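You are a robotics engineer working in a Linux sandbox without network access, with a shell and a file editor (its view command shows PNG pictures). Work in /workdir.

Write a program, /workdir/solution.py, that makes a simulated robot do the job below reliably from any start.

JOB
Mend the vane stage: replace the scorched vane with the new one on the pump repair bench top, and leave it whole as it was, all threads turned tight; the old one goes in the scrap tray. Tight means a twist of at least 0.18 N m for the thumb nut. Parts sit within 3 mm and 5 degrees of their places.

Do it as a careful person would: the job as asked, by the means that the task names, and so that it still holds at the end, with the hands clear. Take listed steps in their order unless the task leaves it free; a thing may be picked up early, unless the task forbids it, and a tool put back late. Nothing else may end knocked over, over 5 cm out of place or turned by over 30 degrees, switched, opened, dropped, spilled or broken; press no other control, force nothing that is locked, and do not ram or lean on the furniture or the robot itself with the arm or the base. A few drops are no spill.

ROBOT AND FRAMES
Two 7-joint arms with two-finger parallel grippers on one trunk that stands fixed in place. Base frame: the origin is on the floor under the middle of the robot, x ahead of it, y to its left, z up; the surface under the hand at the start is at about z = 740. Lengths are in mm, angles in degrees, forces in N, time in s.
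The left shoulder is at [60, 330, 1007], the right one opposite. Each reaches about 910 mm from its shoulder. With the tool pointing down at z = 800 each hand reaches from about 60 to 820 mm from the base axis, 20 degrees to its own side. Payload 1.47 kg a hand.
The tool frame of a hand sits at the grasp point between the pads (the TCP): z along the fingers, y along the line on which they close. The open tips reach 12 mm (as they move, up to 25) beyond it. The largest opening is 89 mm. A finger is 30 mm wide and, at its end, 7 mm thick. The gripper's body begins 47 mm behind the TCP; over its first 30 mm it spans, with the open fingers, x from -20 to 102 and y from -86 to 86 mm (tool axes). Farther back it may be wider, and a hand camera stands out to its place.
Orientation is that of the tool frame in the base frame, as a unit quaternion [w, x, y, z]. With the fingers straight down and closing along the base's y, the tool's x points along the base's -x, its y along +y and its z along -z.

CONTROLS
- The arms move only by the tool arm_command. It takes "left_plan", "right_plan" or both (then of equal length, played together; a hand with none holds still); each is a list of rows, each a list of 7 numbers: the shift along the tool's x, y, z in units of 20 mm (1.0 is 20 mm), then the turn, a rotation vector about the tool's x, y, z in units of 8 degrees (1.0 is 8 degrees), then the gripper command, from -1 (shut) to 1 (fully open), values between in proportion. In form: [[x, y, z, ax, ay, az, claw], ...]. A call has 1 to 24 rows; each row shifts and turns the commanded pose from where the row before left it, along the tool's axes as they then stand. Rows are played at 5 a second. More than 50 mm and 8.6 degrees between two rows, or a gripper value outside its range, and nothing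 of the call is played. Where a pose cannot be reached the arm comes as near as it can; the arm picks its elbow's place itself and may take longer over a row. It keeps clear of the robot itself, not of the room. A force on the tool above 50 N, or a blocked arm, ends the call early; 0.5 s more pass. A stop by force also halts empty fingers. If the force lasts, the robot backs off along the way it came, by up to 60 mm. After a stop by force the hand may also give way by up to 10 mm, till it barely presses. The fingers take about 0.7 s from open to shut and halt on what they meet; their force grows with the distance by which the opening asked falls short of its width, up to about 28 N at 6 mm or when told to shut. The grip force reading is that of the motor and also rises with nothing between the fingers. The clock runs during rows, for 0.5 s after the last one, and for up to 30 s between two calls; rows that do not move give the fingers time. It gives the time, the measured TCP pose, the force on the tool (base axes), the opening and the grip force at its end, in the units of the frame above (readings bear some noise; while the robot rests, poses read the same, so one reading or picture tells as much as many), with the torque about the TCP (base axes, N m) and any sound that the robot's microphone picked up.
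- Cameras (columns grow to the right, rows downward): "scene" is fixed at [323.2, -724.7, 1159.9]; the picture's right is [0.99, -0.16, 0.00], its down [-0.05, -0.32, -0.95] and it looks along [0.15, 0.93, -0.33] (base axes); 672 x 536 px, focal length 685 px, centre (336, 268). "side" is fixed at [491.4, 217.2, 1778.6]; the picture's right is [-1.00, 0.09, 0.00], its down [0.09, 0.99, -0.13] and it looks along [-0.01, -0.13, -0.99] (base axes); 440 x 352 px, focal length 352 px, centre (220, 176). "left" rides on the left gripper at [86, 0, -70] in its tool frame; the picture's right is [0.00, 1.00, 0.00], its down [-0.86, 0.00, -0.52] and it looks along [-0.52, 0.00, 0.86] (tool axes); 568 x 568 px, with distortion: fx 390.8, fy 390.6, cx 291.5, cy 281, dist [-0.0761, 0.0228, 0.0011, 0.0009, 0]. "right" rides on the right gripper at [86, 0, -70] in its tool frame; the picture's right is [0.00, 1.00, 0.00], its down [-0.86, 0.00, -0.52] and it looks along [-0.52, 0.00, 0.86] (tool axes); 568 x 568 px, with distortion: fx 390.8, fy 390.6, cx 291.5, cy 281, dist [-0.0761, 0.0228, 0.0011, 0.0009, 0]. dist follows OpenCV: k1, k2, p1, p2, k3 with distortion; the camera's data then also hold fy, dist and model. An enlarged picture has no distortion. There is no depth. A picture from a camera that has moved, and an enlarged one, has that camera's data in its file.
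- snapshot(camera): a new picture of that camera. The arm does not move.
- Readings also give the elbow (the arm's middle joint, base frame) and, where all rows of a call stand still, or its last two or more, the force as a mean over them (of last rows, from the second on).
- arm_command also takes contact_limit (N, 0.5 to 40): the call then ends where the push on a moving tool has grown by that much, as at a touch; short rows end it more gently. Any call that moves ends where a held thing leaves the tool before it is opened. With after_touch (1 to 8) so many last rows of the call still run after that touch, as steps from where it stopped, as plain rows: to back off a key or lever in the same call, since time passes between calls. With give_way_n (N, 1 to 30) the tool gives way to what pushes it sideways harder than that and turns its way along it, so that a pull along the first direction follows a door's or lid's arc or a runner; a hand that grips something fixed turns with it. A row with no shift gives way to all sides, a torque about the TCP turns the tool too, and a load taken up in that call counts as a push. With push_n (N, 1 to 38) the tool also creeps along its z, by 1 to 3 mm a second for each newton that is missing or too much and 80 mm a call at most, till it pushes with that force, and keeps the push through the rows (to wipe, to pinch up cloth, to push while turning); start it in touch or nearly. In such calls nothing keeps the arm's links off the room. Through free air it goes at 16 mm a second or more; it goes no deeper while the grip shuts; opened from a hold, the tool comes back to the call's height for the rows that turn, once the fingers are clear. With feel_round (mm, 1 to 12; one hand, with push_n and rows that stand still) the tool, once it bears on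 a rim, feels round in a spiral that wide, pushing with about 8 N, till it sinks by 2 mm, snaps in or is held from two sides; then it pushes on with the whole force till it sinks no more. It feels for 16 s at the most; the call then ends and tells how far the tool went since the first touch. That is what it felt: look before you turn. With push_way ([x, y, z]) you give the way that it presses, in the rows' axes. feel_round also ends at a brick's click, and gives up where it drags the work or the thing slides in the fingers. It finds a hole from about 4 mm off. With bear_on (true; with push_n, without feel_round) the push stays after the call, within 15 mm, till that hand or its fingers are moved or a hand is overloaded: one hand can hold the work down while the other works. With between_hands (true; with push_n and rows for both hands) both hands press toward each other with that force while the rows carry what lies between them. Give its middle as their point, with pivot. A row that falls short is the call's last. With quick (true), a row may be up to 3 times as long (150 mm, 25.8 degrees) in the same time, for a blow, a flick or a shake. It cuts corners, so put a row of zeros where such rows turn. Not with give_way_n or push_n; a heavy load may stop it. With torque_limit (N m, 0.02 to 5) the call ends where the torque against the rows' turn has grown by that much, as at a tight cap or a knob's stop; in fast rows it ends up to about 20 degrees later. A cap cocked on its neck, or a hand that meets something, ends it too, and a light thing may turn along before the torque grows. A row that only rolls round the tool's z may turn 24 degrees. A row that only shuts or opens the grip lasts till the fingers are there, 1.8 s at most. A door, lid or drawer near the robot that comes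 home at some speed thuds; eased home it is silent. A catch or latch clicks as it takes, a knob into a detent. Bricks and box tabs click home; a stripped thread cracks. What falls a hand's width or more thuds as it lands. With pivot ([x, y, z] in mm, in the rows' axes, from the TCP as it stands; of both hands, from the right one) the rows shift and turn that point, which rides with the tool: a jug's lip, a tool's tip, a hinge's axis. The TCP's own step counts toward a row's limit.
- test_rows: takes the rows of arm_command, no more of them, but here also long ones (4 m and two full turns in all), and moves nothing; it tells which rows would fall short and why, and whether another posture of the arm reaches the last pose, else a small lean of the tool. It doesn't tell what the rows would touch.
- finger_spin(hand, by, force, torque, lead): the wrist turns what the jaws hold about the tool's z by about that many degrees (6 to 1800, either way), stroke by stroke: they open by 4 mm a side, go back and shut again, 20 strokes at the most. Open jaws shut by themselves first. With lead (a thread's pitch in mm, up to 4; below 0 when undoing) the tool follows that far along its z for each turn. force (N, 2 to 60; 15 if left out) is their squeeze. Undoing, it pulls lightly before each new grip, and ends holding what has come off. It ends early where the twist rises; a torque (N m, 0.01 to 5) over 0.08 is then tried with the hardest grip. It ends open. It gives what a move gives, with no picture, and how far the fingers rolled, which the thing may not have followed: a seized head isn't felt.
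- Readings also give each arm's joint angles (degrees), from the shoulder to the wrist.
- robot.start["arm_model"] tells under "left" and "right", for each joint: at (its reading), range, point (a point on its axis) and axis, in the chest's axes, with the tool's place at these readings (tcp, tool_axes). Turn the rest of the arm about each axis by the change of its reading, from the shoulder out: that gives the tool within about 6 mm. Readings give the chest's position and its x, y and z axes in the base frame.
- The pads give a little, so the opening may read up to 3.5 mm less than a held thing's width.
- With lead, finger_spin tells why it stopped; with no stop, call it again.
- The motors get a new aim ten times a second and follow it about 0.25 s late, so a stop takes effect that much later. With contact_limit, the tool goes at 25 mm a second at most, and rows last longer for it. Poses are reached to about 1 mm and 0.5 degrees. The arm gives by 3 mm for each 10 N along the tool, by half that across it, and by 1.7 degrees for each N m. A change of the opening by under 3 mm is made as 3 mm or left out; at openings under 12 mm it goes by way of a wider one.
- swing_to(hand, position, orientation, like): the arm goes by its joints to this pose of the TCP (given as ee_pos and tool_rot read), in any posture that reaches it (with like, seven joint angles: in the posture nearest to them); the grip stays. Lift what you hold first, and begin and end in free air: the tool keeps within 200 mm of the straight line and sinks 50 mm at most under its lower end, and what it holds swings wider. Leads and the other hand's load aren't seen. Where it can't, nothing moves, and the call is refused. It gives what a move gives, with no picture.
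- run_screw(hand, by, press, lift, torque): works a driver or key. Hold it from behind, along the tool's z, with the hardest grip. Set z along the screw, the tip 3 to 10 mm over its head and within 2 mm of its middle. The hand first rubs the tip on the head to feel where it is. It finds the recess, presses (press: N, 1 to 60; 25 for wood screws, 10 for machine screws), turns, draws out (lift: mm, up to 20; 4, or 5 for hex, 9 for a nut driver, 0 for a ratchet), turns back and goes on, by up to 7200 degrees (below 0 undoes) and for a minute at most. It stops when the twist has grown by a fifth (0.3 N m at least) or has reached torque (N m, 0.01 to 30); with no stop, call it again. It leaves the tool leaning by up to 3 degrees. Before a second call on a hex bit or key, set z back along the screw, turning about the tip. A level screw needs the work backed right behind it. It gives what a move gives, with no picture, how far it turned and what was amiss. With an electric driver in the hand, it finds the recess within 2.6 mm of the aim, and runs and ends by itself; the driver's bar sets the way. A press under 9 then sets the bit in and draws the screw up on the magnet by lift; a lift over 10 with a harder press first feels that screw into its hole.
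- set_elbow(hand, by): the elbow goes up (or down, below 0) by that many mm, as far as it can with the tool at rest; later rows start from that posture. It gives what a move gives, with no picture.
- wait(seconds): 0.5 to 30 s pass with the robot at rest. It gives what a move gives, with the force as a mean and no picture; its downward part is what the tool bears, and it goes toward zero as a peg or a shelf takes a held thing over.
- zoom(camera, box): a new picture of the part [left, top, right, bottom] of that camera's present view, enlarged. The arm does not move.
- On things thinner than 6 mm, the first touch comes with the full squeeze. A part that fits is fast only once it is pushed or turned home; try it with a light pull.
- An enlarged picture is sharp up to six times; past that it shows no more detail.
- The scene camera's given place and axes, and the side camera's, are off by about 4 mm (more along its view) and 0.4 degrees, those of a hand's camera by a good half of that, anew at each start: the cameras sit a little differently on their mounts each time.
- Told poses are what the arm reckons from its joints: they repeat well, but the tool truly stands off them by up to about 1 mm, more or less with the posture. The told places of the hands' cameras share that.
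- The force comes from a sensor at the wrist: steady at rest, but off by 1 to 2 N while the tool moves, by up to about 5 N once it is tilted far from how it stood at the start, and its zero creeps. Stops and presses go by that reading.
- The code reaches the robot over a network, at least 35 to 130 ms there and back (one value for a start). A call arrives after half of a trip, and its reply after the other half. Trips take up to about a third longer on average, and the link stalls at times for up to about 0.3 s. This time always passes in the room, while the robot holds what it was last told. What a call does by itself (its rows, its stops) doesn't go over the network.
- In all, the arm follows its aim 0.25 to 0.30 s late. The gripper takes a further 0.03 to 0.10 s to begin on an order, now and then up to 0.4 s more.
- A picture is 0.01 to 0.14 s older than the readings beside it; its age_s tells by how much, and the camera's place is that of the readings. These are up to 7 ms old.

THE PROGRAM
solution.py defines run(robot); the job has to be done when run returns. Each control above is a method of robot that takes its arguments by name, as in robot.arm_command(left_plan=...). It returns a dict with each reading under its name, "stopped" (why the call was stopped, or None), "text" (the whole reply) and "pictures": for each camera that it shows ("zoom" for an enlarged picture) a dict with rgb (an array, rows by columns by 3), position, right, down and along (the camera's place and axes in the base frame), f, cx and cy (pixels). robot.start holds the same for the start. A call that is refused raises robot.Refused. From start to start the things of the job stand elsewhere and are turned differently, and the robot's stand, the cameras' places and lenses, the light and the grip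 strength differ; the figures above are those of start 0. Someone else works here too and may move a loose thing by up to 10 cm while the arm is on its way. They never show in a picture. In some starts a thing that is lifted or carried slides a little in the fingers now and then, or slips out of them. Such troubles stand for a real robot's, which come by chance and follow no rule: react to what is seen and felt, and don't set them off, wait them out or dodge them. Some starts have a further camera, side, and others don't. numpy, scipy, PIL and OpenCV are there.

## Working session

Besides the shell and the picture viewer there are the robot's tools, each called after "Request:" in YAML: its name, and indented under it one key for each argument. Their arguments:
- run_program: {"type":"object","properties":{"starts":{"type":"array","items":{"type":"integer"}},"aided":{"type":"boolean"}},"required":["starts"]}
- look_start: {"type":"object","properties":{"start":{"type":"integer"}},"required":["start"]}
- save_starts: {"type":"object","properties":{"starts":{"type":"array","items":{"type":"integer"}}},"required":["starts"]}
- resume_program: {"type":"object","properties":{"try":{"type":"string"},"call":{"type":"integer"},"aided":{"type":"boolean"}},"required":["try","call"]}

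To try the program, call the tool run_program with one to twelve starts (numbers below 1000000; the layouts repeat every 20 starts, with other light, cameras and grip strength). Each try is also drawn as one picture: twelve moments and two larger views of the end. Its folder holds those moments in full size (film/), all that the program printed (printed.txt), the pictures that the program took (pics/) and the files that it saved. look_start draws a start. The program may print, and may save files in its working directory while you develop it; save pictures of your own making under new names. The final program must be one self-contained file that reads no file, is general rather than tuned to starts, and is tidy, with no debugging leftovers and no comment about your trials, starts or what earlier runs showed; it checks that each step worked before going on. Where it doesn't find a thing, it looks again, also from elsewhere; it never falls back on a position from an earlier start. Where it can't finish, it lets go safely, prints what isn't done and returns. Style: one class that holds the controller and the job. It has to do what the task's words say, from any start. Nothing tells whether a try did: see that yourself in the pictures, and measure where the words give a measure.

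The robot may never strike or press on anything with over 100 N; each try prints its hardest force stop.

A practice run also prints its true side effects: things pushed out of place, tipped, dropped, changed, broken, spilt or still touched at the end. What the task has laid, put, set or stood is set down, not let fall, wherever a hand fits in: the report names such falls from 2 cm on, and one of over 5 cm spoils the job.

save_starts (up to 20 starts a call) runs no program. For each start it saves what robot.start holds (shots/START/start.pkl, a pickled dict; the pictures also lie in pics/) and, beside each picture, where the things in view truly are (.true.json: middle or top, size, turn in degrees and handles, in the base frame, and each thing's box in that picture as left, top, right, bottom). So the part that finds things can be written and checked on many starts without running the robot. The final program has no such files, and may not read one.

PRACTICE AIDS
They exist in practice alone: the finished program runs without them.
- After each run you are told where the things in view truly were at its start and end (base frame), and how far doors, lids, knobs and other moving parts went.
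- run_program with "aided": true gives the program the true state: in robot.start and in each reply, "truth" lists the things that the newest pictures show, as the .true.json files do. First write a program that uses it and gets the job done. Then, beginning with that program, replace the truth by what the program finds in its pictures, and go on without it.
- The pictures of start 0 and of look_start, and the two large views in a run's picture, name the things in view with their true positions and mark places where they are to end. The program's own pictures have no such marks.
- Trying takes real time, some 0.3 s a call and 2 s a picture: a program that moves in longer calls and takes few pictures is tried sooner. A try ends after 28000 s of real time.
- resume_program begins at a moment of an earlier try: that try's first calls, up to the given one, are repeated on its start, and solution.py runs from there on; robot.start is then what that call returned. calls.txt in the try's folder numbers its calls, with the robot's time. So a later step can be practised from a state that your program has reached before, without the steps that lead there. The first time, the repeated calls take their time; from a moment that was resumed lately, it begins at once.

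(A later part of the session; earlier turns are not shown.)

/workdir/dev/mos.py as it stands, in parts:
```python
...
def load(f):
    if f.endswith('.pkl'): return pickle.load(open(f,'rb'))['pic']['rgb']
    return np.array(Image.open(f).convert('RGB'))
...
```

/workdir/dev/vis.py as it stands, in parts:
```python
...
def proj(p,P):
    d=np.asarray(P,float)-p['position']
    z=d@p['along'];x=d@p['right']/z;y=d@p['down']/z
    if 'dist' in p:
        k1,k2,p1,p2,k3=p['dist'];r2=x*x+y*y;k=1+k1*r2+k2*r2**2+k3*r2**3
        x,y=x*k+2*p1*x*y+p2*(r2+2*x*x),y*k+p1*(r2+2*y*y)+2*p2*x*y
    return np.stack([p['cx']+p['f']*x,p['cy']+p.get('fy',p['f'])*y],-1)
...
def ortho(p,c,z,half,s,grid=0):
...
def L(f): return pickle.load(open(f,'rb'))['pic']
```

```bash
cd /workdir; R=$(ls -d runs/* | tail -1); cat $R/printed.txt | cut -c1-220 | head -12
```

```text
-117.7 [0.12, 0.22, -0.02, -0.04, 0.04] [27.0] 24.8 []
-121.8 [0.31, 0.17, 0.09, -0.01, 0.06]  24.8 []
-125.9 [0.37, 0.11, 0.18, 0.1, 0.21]  24.8 []
-129.8 [0.33, 0.28, 0.3, 0.14, -0.06] [16.0] 24.8 []
-133.7 [0.41, 0.32, 0.01, 0.06, 0.33]  24.8 []
-137.7 [0.4, 0.41, 0.27, 0.27, 0.32]  25.2 []
-141.8 [0.33, 0.12, 0.34, 0.2, 0.28] [10.0] 25.6 []
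-145.8 [0.3, 0.29, 0.26, 0.2, -0.03]  25.6 []
-149.9 [0.29, 0.21, 0.19, 0.07, 0.01]  26.0 []
-154.1 [0.22, 0.17, -0.09, -0.08, 0.03] [10.0] 26.0 []
-158.0 [0.13, 0.16, 0.01, -0.02, -0.03]  26.0 []
-162.1 [0.1, 0.03, -0.01, -0.19, -0.21]  25.6 []
```

```bash
cd /workdir
cat > dev/core.py <<'E'
import cv2
import numpy as np
from scipy.optimize import least_squares
from scipy.spatial.transform import Rotation


def frame(position=(0, 0, 0), yaw=0.0):
    """A 4 x 4 pose, turned by yaw degrees about z."""
    pose = np.eye(4)
    pose[:3, :3] = Rotation.from_euler("z", yaw, degrees=True).as_matrix()
    pose[:3, 3] = position
    return pose


def nudge(step):
    """The pose for a shift (mm) and a rotation vector (degrees)."""
    pose = frame(step[:3])
    pose[:3, :3] = Rotation.from_rotvec(step[3:6], degrees=True).as_matrix()
    return pose


def apply(pose, points):
    return np.asarray(points, float) @ pose[:3, :3].T + pose[:3, 3]


def arc(x, y, z, radius, first=0, last=360):
    """Samples of a level arc, as rows of point and tangent."""
    count = max(10, int(np.radians(last - first) * radius / 2))
    angle = np.radians(first + (last - first) * (np.arange(count) + 0.5) / count)
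    cos, sin, zero = np.cos(angle), np.sin(angle), np.zeros(count)
    return np.column_stack([x + radius * cos, y + radius * sin, z + zero, -sin, cos, zero])


def camera_pose(picture):
    pose = frame(picture["position"])
    pose[:3, :3] = np.column_stack([picture[axis] for axis in ("right", "down", "along")])
    return pose


def project(view, points):
    """Pixels at which a view shows points of the base frame."""
    local = apply(np.linalg.inv(view["pose"]), points)
    depth = np.maximum(local[..., 2], 1.0)
    x, y = np.clip(local[..., 0] / depth, -1.5, 1.5), np.clip(local[..., 1] / depth, -1.5, 1.5)
    if "dist" in view:
        k1, k2, p1, p2, k3 = view["dist"]
        r2 = x * x + y * y
        k = 1 + r2 * (k1 + r2 * (k2 + r2 * k3))
        x, y = (x * k + 2 * p1 * x * y + p2 * (r2 + 2 * x * x),
                y * k + 2 * p2 * x * y + p1 * (r2 + 2 * y * y))
    return np.stack([view["cx"] + view["f"] * x, view["cy"] + view.get("fy", view["f"]) * y], -1)


def sample(image, pixels):
    pixels = np.asarray(pixels, np.float32)
    return cv2.remap(image, pixels[..., 0], pixels[..., 1], cv2.INTER_LINEAR, borderMode=cv2.BORDER_REPLICATE)
E
cat > dev/dims.py <<'E'
import sys;sys.path.insert(0,'dev')
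from vis import *
def polar(p,c,z,r0,r1):
    r=np.arange(r0,r1,0.05);a=np.radians(np.arange(0,360,3))
    P=np.stack([c[0]+r[None]*np.cos(a)[:,None],c[1]+r[None]*np.sin(a)[:,None],np.full((len(a),len(r)),z)],-1)
    uv=proj(p,P).astype(np.float32)
    im=cv2.remap(p['rgb'].astype(np.float32),uv[...,0],uv[...,1],cv2.INTER_CUBIC)
    g=np.linalg.norm(np.gradient(cv2.GaussianBlur(im,(0,0),2,sigmaY=0.1),axis=1),axis=2)
    return r,np.mean(g/(g+1.0),0)
def meas(name,p,c,z,r0,r1):
    best=(0,)
    for s in (1,0.25):
        c0=c if s==1 else best[1]
        for dx in np.arange(-4,5)*s:
            for dy in np.arange(-4,5)*s:
                r,g=polar(p,(c0[0]+dx,c0[1]+dy),z,r0,r1)
                if (g**4).sum()>best[0]: best=((g**4).sum(),(c0[0]+dx,c0[1]+dy),g)
    g=best[2];pk=[(round(float(r[i]),2),round(float(g[i]),2)) for i in range(2,len(r)-2) if g[i]==g[max(0,i-5):i+6].max() and g[i]>.3]
    print(name,np.array(best[1]),pk)
p=L('runs/002_start0/s1z.pkl')
meas('nut',p,(447,0),837,1,15);meas('nut',p,(447,100),837,1,15);meas('knob',p,(447,50),840,8,15);meas('cover',p,(447,50),823,35,42)
p=L('runs/008_start0/a1.pkl')
for y in(-120,-220):meas('coverear',p,(381,y),747,1,14)
meas('cover',p,(381,-170),747,35,42)
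p=L('runs/008_start0/a4.pkl')
meas('ring',p,(447,50),816,27,42);meas('ringear',p,(447,0),816,1,14);meas('rotor',p,(447,57),815,21,26);meas('stud',p,(447,0),835,1,4)
p=L('runs/009_start0/a0.pkl')
meas('ringear held',p,(447,100),874,1,14)
p=L('runs/008_start0/a0.pkl')
meas('coverear held',p,(446,100),852,1,14)
E
python3 dev/dims.py; python3 -c "
import sys;sys.path.insert(0,'dev')
from vis import *
ims=[ortho(L(f'runs/{n}.pkl'),c,z,h,4,10) for n,z,c,h in [('008_start0/a1',747,(381,-170),(60,100)),('009_start0/a0',786,(446,50),(60,100)),('002_start0/s2',746,(426,50),(60,100)),('002_start0/v1',748,(506,-200),(60,100))]]
Image.fromarray(np.vstack([np.hstack(ims[i:i+2]) for i in (0,2)])).save('v.png')
"
```

```text
nut [447.     1.25] [(2.0, 0.97), (2.8, 0.68), (3.45, 0.7), (3.75, 0.71), (5.8, 0.31), (6.25, 0.31), (11.9, 0.34), (13.1, 0.42), (13.75, 0.43)]
nut [448.    99.75] [(2.0, 0.96), (3.6, 0.78), (4.7, 0.43), (5.15, 0.49), (7.0, 0.3), (7.35, 0.3), (12.15, 0.37), (13.45, 0.48)]
knob [448.5  50.5] [(8.7, 0.38), (9.2, 0.34), (9.8, 0.35), (10.3, 0.36), (11.5, 0.87), (12.15, 0.58), (13.5, 0.51), (14.75, 0.4)]
cover [448.5  50.5] [(35.4, 0.37), (36.1, 0.37), (36.8, 0.39), (38.3, 0.9), (40.0, 0.51), (40.65, 0.43), (41.0, 0.43), (41.3, 0.44)]
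coverear [ 382 -121] [(3.55, 0.93), (4.6, 0.8), (11.1, 0.76)]
coverear [ 381.25 -220.5 ] [(3.6, 0.92), (11.35, 0.74)]
cover [ 381.75 -170.75] [(38.7, 0.83)]
ring [446.75  49.  ] [(27.5, 0.45), (28.55, 0.46), (30.05, 0.69), (31.05, 0.57), (32.05, 0.85), (33.2, 0.36), (33.5, 0.36), (33.9, 0.36), (34.4, 0.35), (35.1, 0.35), (35.45, 0.35), (35.75, 0.35), (36.3, 0.35), (36.65, 0.35), (37.45, 0.37), (38.85, 0.87), (40.5, 0.43), (41.35, 0.47)]
ringear [446.25  -0.75] [(1.35, 0.59), (1.8, 0.6), (3.05, 0.68), (3.6, 0.66), (4.65, 0.8), (5.85, 0.4), (6.45, 0.41), (7.05, 0.4), (7.65, 0.39), (8.2, 0.38), (8.6, 0.37), (9.0, 0.37), (9.4, 0.37), (11.1, 0.84), (12.55, 0.39), (12.9, 0.39), (13.45, 0.39), (13.75, 0.38)]
rotor [446.75  55.  ] [(21.2, 0.39), (21.55, 0.38), (23.8, 0.94), (25.0, 0.48), (25.7, 0.48)]
stud [446.25   5.  ] [(1.55, 0.71), (2.55, 0.65), (3.25, 0.69)]
ringear held [447.5   99.75] [(1.25, 0.43), (1.8, 0.39), (2.3, 0.41), (3.6, 0.9), (5.25, 0.45), (6.1, 0.35), (6.4, 0.35), (6.75, 0.36), (7.35, 0.36), (7.75, 0.36), (8.85, 0.34), (10.75, 0.63), (12.4, 0.45), (12.85, 0.44), (13.55, 0.41)]
coverear held [446.5  99.5] [(1.3, 0.64), (3.5, 0.89), (4.6, 0.92), (7.1, 0.3), (8.2, 0.3), (11.0, 0.78), (12.1, 0.54), (12.4, 0.54), (13.7, 0.43)]
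```

View /workdir/v.png

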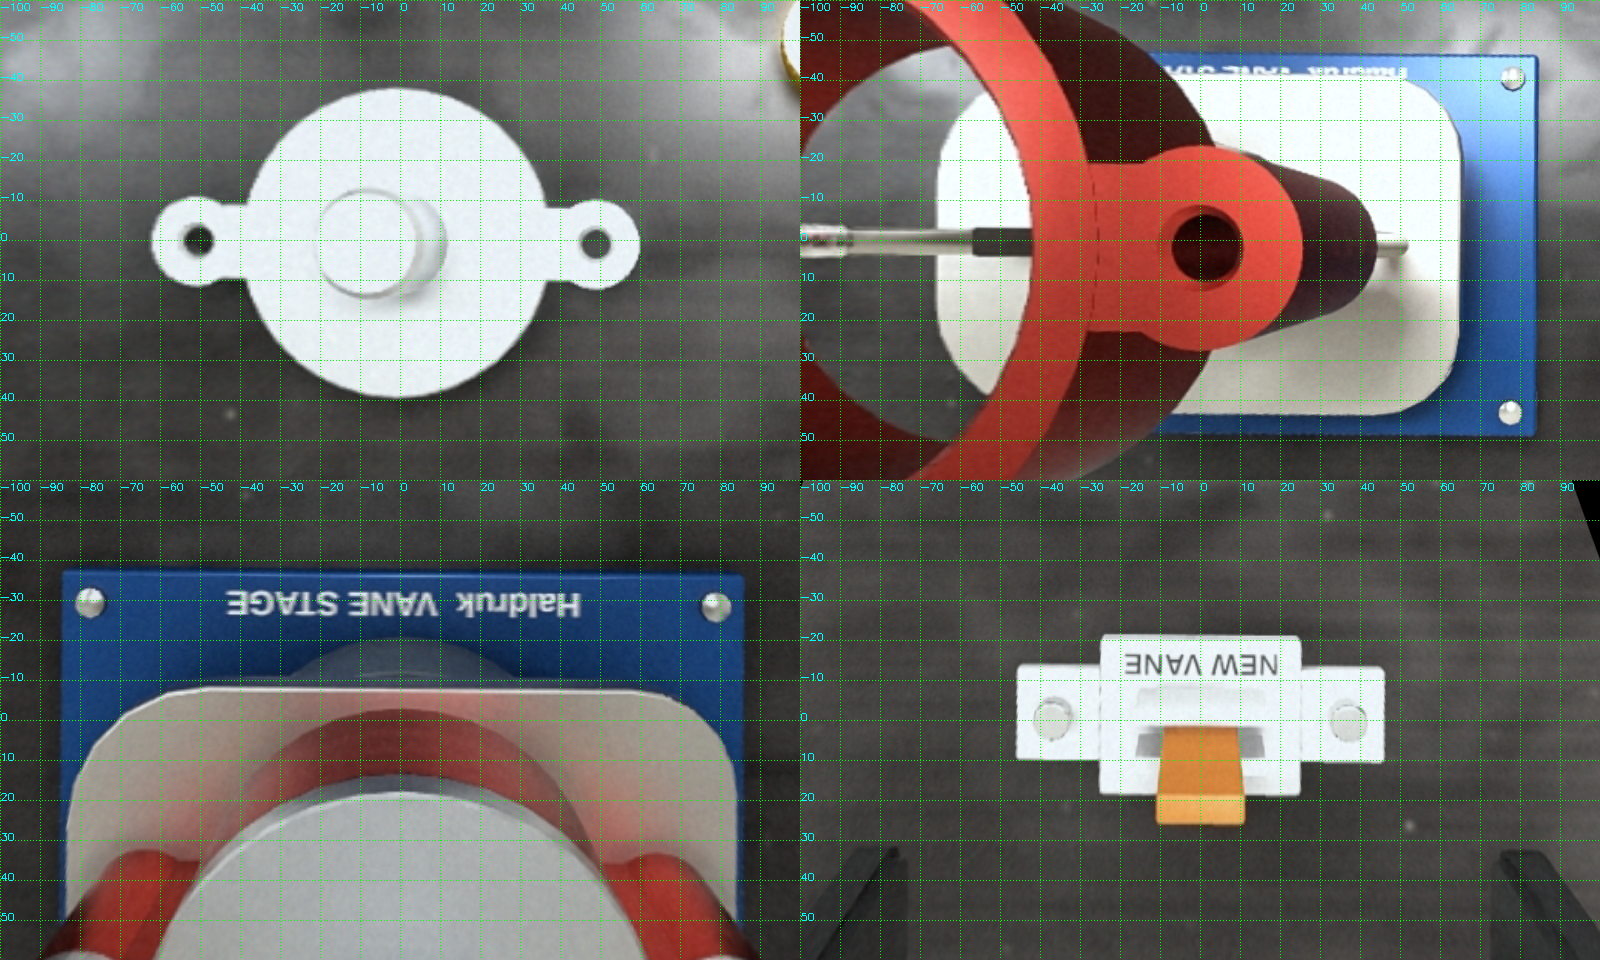

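```bash
cd /workdir; ls; ls dev runs; cat dev/base.py; cat dev/core.py; cat dev/vis.py; nproc; free -g
```

```text
dev
m_left0.png
m_left1.png
m_right0.png
m_right1.png
m_scene0.png
m_scene1.png
pics
runs
shots
solution.py
start0
summ.py
v.png
dev:
base.py
core.py
dims.py
e1.py
mos.py
vis.py

runs:
002_start0
003_start0
004_start0
005_start0
006_start0
007_start0
008_start0
009_start0
010_start0
011_start0
012_start0
013_start0
import numpy as np, cv2, pickle
from scipy.spatial.transform import Rotation as Rot
np.set_printoptions(precision=2,suppress=True,linewidth=160)
DOWN=np.diag([-1.,1.,-1.])
def Rz(a): return Rot.from_euler('z',a,degrees=True).as_matrix()
def Ry(a): return Rot.from_euler('y',a,degrees=True).as_matrix()
def Rx(a): return Rot.from_euler('x',a,degrees=True).as_matrix()
def D(y): return Rz(y)@DOWN
def extra(r): return [l for l in r['text'].split('\n') if not l.startswith(('left','right','chest','time'))]
class B:
    def __init__(s,robot):
        s.r=robot; s.st=robot.start
        s.g={h:(2*s.st[h+'_grip_width']/89-1) for h in('left','right')}
        for h in s.g:
            if s.g[h]>0.95: s.g[h]=1.
            if s.st[h+'_gripper_force']>8: s.g[h]=-1.
        s.cp={h:s.pos(h) for h in s.g}; s.cR={h:s.rot(h) for h in s.g}
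    def pos(s,h): return np.array(s.st[h+'_ee_pos'],float)
    def rot(s,h):
        q=s.st[h+'_tool_rot']; return Rot.from_quat([q[1],q[2],q[3],q[0]]).as_matrix()
    def call(s,name,**k):
        r=getattr(s.r,name)(**k)
        if 'left_ee_pos' in r: s.st=r
        return r
    def rep(s,h,tag=''):
        r=s.st;R=s.rot(h)
        print(tag,'t',r['time_s'],'p',s.pos(h),'yaw %.1f'%np.degrees(np.arctan2(-R[0,1],R[1,1])),'tilt',np.degrees(R[:2,2]),'F',r[h+'_ft_force'],'T',r[h+'_wrist_torque'],'w',r[h+'_grip_width'],r[h+'_gripper_force'],'stop',(r['stopped'] or '')[:18],[e for e in extra(r) if not e.startswith('stop')] or '')
    def rows(s,h,p,R,step=35,astep=8):
        p0=s.cp[h]; R0=s.cR[h]
        if R is None: R=R0
        p=np.array(p,float)
        rv=Rot.from_matrix(R0.T@R).as_rotvec(degrees=True)
        n=int(max(1,np.ceil(np.linalg.norm(p-p0)/step),np.ceil(np.linalg.norm(rv)/astep)))
        out=[];Rc=R0
        dR=Rot.from_rotvec(rv/n,degrees=True).as_matrix()
        for i in range(n):
            out.append([*(Rc.T@(p-p0)/n/20),*(rv/n/8),s.g[h]]);Rc=Rc@dR
        s.cp[h]=p;s.cR[h]=R
        return [[float(v) for v in r] for r in out]
    def play(s,h,rows,**k):
        for i in range(0,len(rows),24):
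            r=s.call('arm_command',**{h+'_plan':rows[i:i+24]},**k)
            if r['stopped']: break
        if r['stopped'] or 'push_n' in k or 'give_way_n' in k: s.cp[h]=s.pos(h);s.cR[h]=s.rot(h)
        return r
    def move(s,h,p,R=None,step=35,tag='',q=False,**k):
        r=s.play(h,s.rows(h,p,R,step),**k)
        if not q: s.rep(h,tag+' move->%s'%np.array(p,float))
        return r
    def fine(s,h,tol=0.4,n=4):
        p,R=s.cp[h],s.cR[h]
        for i in range(n):
            if np.linalg.norm(p-s.pos(h))<tol and Rot.from_matrix(R.T@s.rot(h)).magnitude()<0.005: break
            s.cp[h]=s.pos(h);s.cR[h]=s.rot(h)
            s.move(h,p,R,q=True)
        s.rep(h,'fine%d'%i)
    def grip(s,h,w):
        s.g[h]=float(np.clip(2*w/89-1,-1,1))
        r=s.call('arm_command',**{h+'_plan':[[0,0,0,0,0,0,s.g[h]]]})
        s.rep(h,'grip %s'%w); return r
    def snap(s,c,name=None,box=None):
        if box is None: r=s.r.snapshot(camera=c); p=r['pictures'][c]
        else: r=s.r.zoom(camera=c,box=list(box)); p=r['pictures']['zoom']
        if name:
            pickle.dump(dict(pic=p,st={k:v for k,v in s.st.items() if k!='pictures'},truth=r.get('truth')),open(name+'.pkl','wb'))
        return p
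def tr(b,names='',cam='scene'):
    r=b.r.snapshot(camera=cam)
    for t in r.get('truth') or []:
        if 'centre' in t and names in t['name'] and 'leaf' not in t['name']: print('     TRUE',t['name'],t['centre'],t['size'],t['yaw'],t['tilt'],t['foot_top_z'])
def roll(b,h,deg,dz=0,step=23,**k):
    n=int(np.ceil(abs(deg)/step))
    b.cp[h]=b.cp[h]+b.cR[h][:,2]*dz; b.cR[h]=b.cR[h]@Rz(deg)
    r=b.play(h,[[0,0,dz/n/20,0,0,deg/n/8,b.g[h]]]*n,**k); b.rep(h,'roll %s %.2f'%(deg,dz)); return r
import cv2
import numpy as np
from scipy.optimize import least_squares
from scipy.spatial.transform import Rotation


def frame(position=(0, 0, 0), yaw=0.0):
    """A 4 x 4 pose, turned by yaw degrees about z."""
    pose = np.eye(4)
    pose[:3, :3] = Rotation.from_euler("z", yaw, degrees=True).as_matrix()
    pose[:3, 3] = position
    return pose


def nudge(step):
    """The pose for a shift (mm) and a rotation vector (degrees)."""
    pose = frame(step[:3])
    pose[:3, :3] = Rotation.from_rotvec(step[3:6], degrees=True).as_matrix()
    return pose


def apply(pose, points):
    return np.asarray(points, float) @ pose[:3, :3].T + pose[:3, 3]


def arc(x, y, z, radius, first=0, last=360):
    """Samples of a level arc, as rows of point and tangent."""
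    count = max(10, int(np.radians(last - first) * radius / 2))
    angle = np.radians(first + (last - first) * (np.arange(count) + 0.5) / count)
    cos, sin, zero = np.cos(angle), np.sin(angle), np.zeros(count)
    return np.column_stack([x + radius * cos, y + radius * sin, z + zero, -sin, cos, zero])


def camera_pose(picture):
    pose = frame(picture["position"])
    pose[:3, :3] = np.column_stack([picture[axis] for axis in ("right", "down", "along")])
    return pose


def project(view, points):
    """Pixels at which a view shows points of the base frame."""
    local = apply(np.linalg.inv(view["pose"]), points)
    depth = np.maximum(local[..., 2], 1.0)
    x, y = np.clip(local[..., 0] / depth, -1.5, 1.5), np.clip(local[..., 1] / depth, -1.5, 1.5)
    if "dist" in view:
        k1, k2, p1, p2, k3 = view["dist"]
        r2 = x * x + y * y
        k = 1 + r2 * (k1 + r2 * (k2 + r2 * k3))
        x, y = (x * k + 2 * p1 * x * y + p2 * (r2 + 2 * x * x),
                y * k + 2 * p2 * x * y + p1 * (r2 + 2 * y * y))
    return np.stack([view["cx"] + view["f"] * x, view["cy"] + view.get("fy", view["f"]) * y], -1)


def sample(image, pixels):
    pixels = np.asarray(pixels, np.float32)
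    return cv2.remap(image, pixels[..., 0], pixels[..., 1], cv2.INTER_LINEAR, borderMode=cv2.BORDER_REPLICATE)
import numpy as np, cv2, pickle
from PIL import Image
np.set_printoptions(precision=2,suppress=True,linewidth=160)
def proj(p,P):
    d=np.asarray(P,float)-p['position']
    z=d@p['along'];x=d@p['right']/z;y=d@p['down']/z
    if 'dist' in p:
        k1,k2,p1,p2,k3=p['dist'];r2=x*x+y*y;k=1+k1*r2+k2*r2**2+k3*r2**3
        x,y=x*k+2*p1*x*y+p2*(r2+2*x*x),y*k+p1*(r2+2*y*y)+2*p2*x*y
    return np.stack([p['cx']+p['f']*x,p['cy']+p.get('fy',p['f'])*y],-1)
def ray(p,uv):
    uv=np.asarray(uv,float).reshape(-1,1,2)
    K=np.array([[p['f'],0,p['cx']],[0,p.get('fy',p['f']),p['cy']],[0,0,1]])
    n=cv2.undistortPoints(uv,K,np.array(p.get('dist',np.zeros(5)),float)).reshape(-1,2)
    return p['along']+n[:,:1]*p['right']+n[:,1:]*p['down']
def hit(p,uv,z):
    d=ray(p,uv);return p['position']+d*((z-p['position'][2])/d[:,2:])
def ortho(p,c,z,half,s,grid=0):
    a=(np.arange(int(2*half[0]*s))+.5)/s-half[0];b=(np.arange(int(2*half[1]*s))+.5)/s-half[1]
    X,Y=np.meshgrid(c[0]+a,c[1]+b,indexing='ij')
    uv=proj(p,np.stack([X,Y,np.full_like(X,z)],-1)).astype(np.float32)
    im=cv2.remap(p['rgb'],uv[...,0],uv[...,1],cv2.INTER_LINEAR)
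    if grid:
        for g in np.arange(-200,200,grid):
            i=int((g+half[0])*s);j=int((g+half[1])*s)
            if 0<=i<im.shape[0]: im[i,::3]=(0,255,0);cv2.putText(im,str(g),(0,i),0,.35,(0,255,255))
            if 0<=j<im.shape[1]: im[::3,j]=(0,255,0);cv2.putText(im,str(g),(j,10),0,.35,(0,255,255))
    return im
def L(f): return pickle.load(open(f,'rb'))['pic']
2
               total        used        free      shared  buff/cache   available
Mem:               3           0           3           0           0           3
Swap:              0           0           0
```

```bash
cd /workdir; cat dev/mos.py; cat dev/e1.py; ls shots/0 shots/0/pics; cat shots/0/pics/*right*.true.json | head -80; ls runs/013 runs/013/*|head -50
```

```text
import sys,pickle,cv2,numpy as np
from PIL import Image
def load(f):
    if f.endswith('.pkl'): return pickle.load(open(f,'rb'))['pic']['rgb']
    return np.array(Image.open(f).convert('RGB'))
def mos(ims,out,cols=3,size=568,names=None):
    rows=(len(ims)+cols-1)//cols
    W=np.zeros((rows*size,min(cols,len(ims))*size,3),np.uint8)
    for i,im in enumerate(ims):
        k=size/max(im.shape[:2]); im=cv2.resize(np.ascontiguousarray(im),None,fx=k,fy=k,interpolation=cv2.INTER_AREA if k<1 else cv2.INTER_CUBIC)[:size,:size].copy()
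        if names: cv2.putText(im,names[i],(4,14),0,0.45,(0,255,0),1)
        W[i//cols*size:i//cols*size+im.shape[0],i%cols*size:i%cols*size+im.shape[1]]=im
    Image.fromarray(W).save(out)
if __name__=='__main__':
    out,cols,size=sys.argv[1],int(sys.argv[2]),int(sys.argv[3]); fs=sys.argv[4:]
    mos([load(f) for f in fs],out,cols,size,['/'.join(f.split('/')[-3:]).replace('runs/','').replace('pics/','') for f in fs])
def run(robot):
    b=B(robot);h='right'
    b.rep0=b.rep;b.rep=lambda *a:0
    def sweep(n,d):
        for j in range(n):
            r=roll(b,h,d,0);T=[r[h+'_wrist_torque'][2]]
            for k in range(4): T.append(b.call('wait',seconds=0.5)[h+'_wrist_torque'][2])
            R=b.rot(h);t=[t['yaw'] for t in b.r.snapshot(camera='scene')['truth'] if 'nut' in t['name'] and abs(t['centre'][1]-b.pos(h)[1])<5] if j%3==0 else ''
            print('%.1f'%np.degrees(np.arctan2(-R[0,1],R[1,1])),T,t,r[h+'_grip_width'],extra(r))
    sweep(13,4)
    b.grip(h,34);b.grip(h,0);print('back')
    sweep(10,-3)
    r=b.call('finger_spin',hand=h,by=120,force=28,torque=0.35,lead=1.0);print(extra(r));b.rep0(h);tr(b,'nut')
shots/0:
pics
start.pkl

shots/0/pics:
000_left.json
000_left.png
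000_left.true.json
000_right.json
000_right.png
000_right.true.json
000_scene.json
000_scene.png
000_scene.true.json
000_side.json
000_side.png
000_side.true.json
{"time_s": 0.0, "things": [{"name": "vane", "centre": [506.0, -200.0, 758.0], "size": [18.0, 6.0, 29.0], "yaw": -90.0, "tilt": 0, "foot_top_z": [744.0, 773.0], "box": [169, 253, 191, 266]}, {"name": "stator ring", "centre": [446.0, 50.0, 801.0], "size": [122.0, 78.0, 30.0], "yaw": -90.0, "tilt": 0, "foot_top_z": [786.0, 816.0], "box": [353, 182, 481, 251]}, {"name": "end cover", "centre": [446.0, 50.0, 828.0], "size": [122.0, 78.0, 24.0], "yaw": -90.0, "tilt": 0, "foot_top_z": [816.0, 840.0], "box": [358, 192, 480, 272]}, {"name": "thumb nut", "centre": [446.0, 100.0, 830.0], "size": [26.0, 25.0, 14.0], "yaw": -90.0, "tilt": 0, "foot_top_z": [823.0, 837.0], "box": [462, 223, 496, 255]}, {"name": "thumb nut", "centre": [446.0, 0.0, 830.0], "size": [26.0, 25.0, 14.0], "yaw": -90.0, "tilt": 0, "foot_top_z": [823.0, 837.0], "box": [356, 222, 387, 254]}, {"name": "scrap", "top": [547.0, 359.0, 744.0], "size": [124.0, 94.0], "yaw": -123.0}, {"name": "vane stage leaflet", "centre": [719.0, 28.0, 873.0], "size": [420.0, 193.0, 265.0], "yaw": -77.0, "tilt": 0, "foot_top_z": [740.0, 1005.0], "box": [198, 304, 590, 580]}, {"name": "scrap tray", "centre": [547.0, 359.0, 752.0], "size": [130.0, 100.0, 25.0], "yaw": -123.0, "tilt": 0, "foot_top_z": [740.0, 765.0], "box": [568, 265, 591, 312]}]}ls: cannot access 'runs/013': No such file or directory
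ls: cannot access 'runs/013/*': No such file or directory
```

View /workdir/start0/pics/000_scene.png

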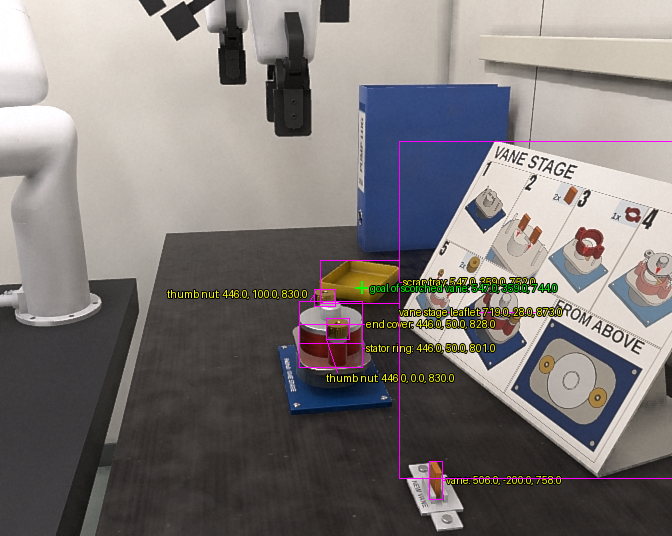

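```bash
cd /workdir; ls runs/*/ | head -150; python3 dev/mos.py v.png 3 568 start0/pics/000_right.png start0/pics/000_left.png start0/pics/000_side.png runs/002_start0/v1.pkl runs/008_start0/a1.pkl runs/009_start0/a3.pkl
```

```text
runs/002_start0/:
calls.txt
film
film.png
leaf.pkl
leafz.pkl
pics
printed.txt
s1.pkl
s1z.pkl
s2.pkl
solution.py
stagez.pkl
v1.pkl
v1z.pkl
vanez.pkl

runs/003_start0/:
calls.txt
film
film.png
leaf.pkl
pics
printed.txt
solution.py
z0.pkl
z1.pkl
z2.pkl
z3.pkl
z4.pkl
z5.pkl

runs/004_start0/:
a0.pkl
a1.pkl
a2.pkl
a3.pkl
calls.txt
film
film.png
pics
printed.txt
solution.py

runs/005_start0/:
a0.pkl
a1.pkl
a2.pkl
a3.pkl
calls.txt
film
film.png
pics
printed.txt
solution.py

runs/006_start0/:
a0.pkl
a1.pkl
a2.pkl
a3.pkl
calls.txt
film
film.png
pics
printed.txt
solution.py

runs/007_start0/:
calls.txt
film
film.png
pics
printed.txt
solution.py

runs/008_start0/:
a0.pkl
a1.pkl
a2.pkl
a3.pkl
a4.pkl
a5.pkl
calls.txt
film
film.png
pics
printed.txt
solution.py

runs/009_start0/:
a0.pkl
a2.pkl
a3.pkl
a4.pkl
a5.pkl
a6.pkl
calls.txt
film
film.png
pics
printed.txt
solution.py

runs/010_start0/:
a0.pkl
a1.pkl
a2.pkl
a3.pkl
a4.pkl
a5.pkl
calls.txt
film
film.png
pics
printed.txt
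solution.py

runs/011_start0/:
a0.pkl
a1.pkl
a2.pkl
a3.pkl
a4.pkl
a5.pkl
calls.txt
film
film.png
pics
printed.txt
solution.py

runs/012_start0/:
calls.txt
film
film.png
pics
printed.txt
solution.py

runs/013_start0/:
calls.txt
film
film.png
pics
printed.txt
solution.py
```

View /workdir/v.png

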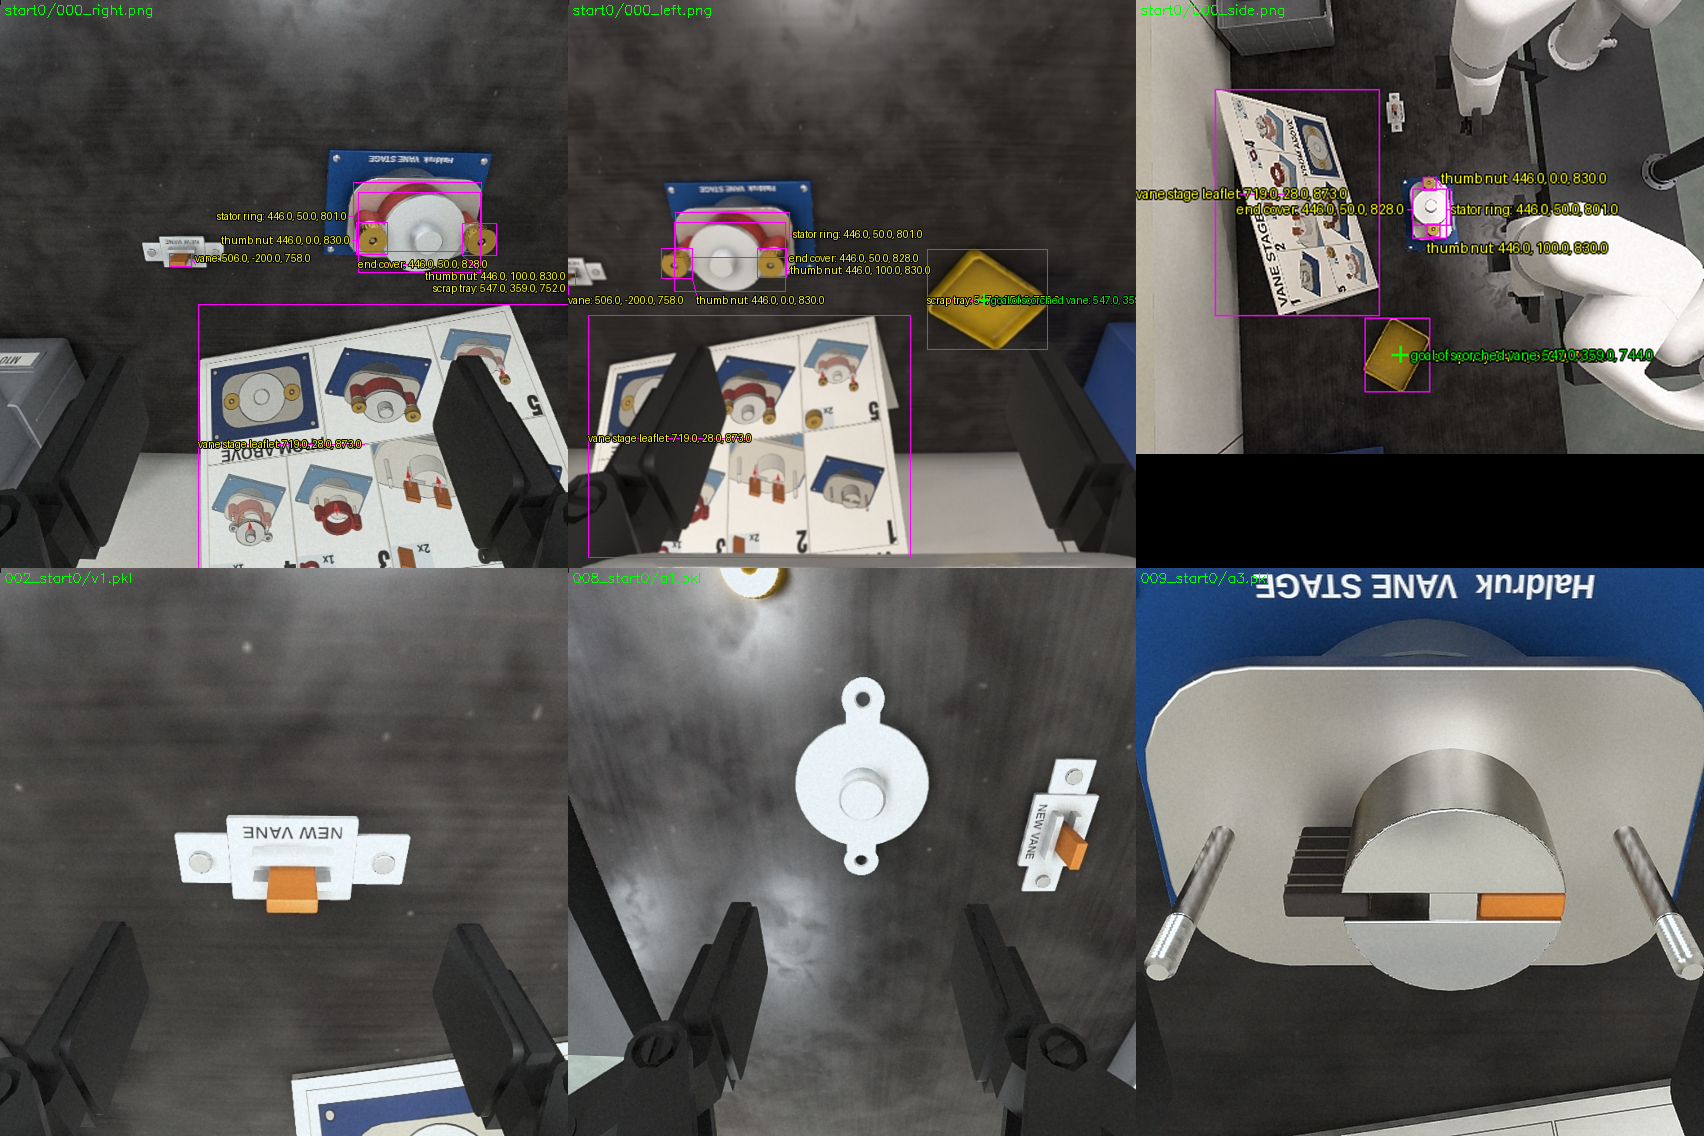

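```bash
cd /workdir; python3 dev/mos.py v.png 4 470 runs/002_start0/s1z.pkl runs/005_start0/a0.pkl runs/005_start0/a1.pkl runs/008_start0/a0.pkl runs/009_start0/a0.pkl runs/009_start0/a2.pkl runs/011_start0/a0.pkl runs/011_start0/a1.pkl runs/011_start0/a2.pkl runs/011_start0/a3.pkl runs/011_start0/a4.pkl runs/011_start0/a5.pkl; python3 -c "
import pickle
d=pickle.load(open('shots/0/start.pkl','rb'))
print(d.keys()); print([ (j['range']) for j in d['arm_model']['right']['joints']] if 'joints' in d['arm_model']['right'] else d['arm_model']['right'])
p=pickle.load(open('runs/002_start0/s1z.pkl','rb'))['pic']; print({k:(v if k!='rgb' else v.shape) for k,v in p.items()})
"
```

```text
dict_keys(['stopped', 'text', 'time_s', 'left_ee_pos', 'left_tool_rot', 'left_ft_force', 'left_wrist_torque', 'left_grip_width', 'left_gripper_force', 'left_joint angles', 'left_elbow', 'right_ee_pos', 'right_tool_rot', 'right_ft_force', 'right_wrist_torque', 'right_grip_width', 'right_gripper_force', 'right_joint angles', 'right_elbow', 'chest position', 'chest axes', 'pictures', 'arm_model'])
{'at': [40.85, -12.53, -2.21, 110.98, -0.48, 81.56, -141.26], 'range': [[-175.0, 175.0], [-116.0, 118.0], [-175.0, 175.0], [-3.0, 181.0], [-175.0, 175.0], [-95.0, 178.0], [-175.0, 175.0]], 'point': [[60.0, -330.0, 0.0], [60.0, -330.0, 0.0], [11.9, -371.6, 286.0], [52.0, -339.6, 297.4], [325.4, -120.9, 323.7], [325.4, -120.9, 323.7], [384.7, -73.3, 226.7]], 'axis': [[0.0, 0.0, 1.0], [-0.6541, 0.7564, 0.0], [-0.1641, -0.1419, 0.9762], [-0.6251, 0.7805, 0.0084], [0.7713, 0.6193, -0.1471], [-0.6261, 0.7797, 0.0], [-0.0003, -0.0002, -1.0]], 'slides': [False, False, False, False, False, False, False], 'tcp': [384.6, -73.3, 76.9], 'tool_axes': [[-1.0, -0.0004, 0.0003], [-0.0004, 1.0, -0.0002], [-0.0003, -0.0002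, -1.0]]}
{'position': array([381.4,  50. , 968.5]), 'right': array([4.0e-04, 1.0e+00, 1.2e-02]), 'down': array([ 0.8533, -0.0066,  0.5213]), 'along': array([ 0.5213,  0.01  , -0.8533]), 'f': 772.2, 'cx': 287.4, 'cy': 368.7, 'age_s': 0.053, 'rgb': (568, 568, 3)}
```

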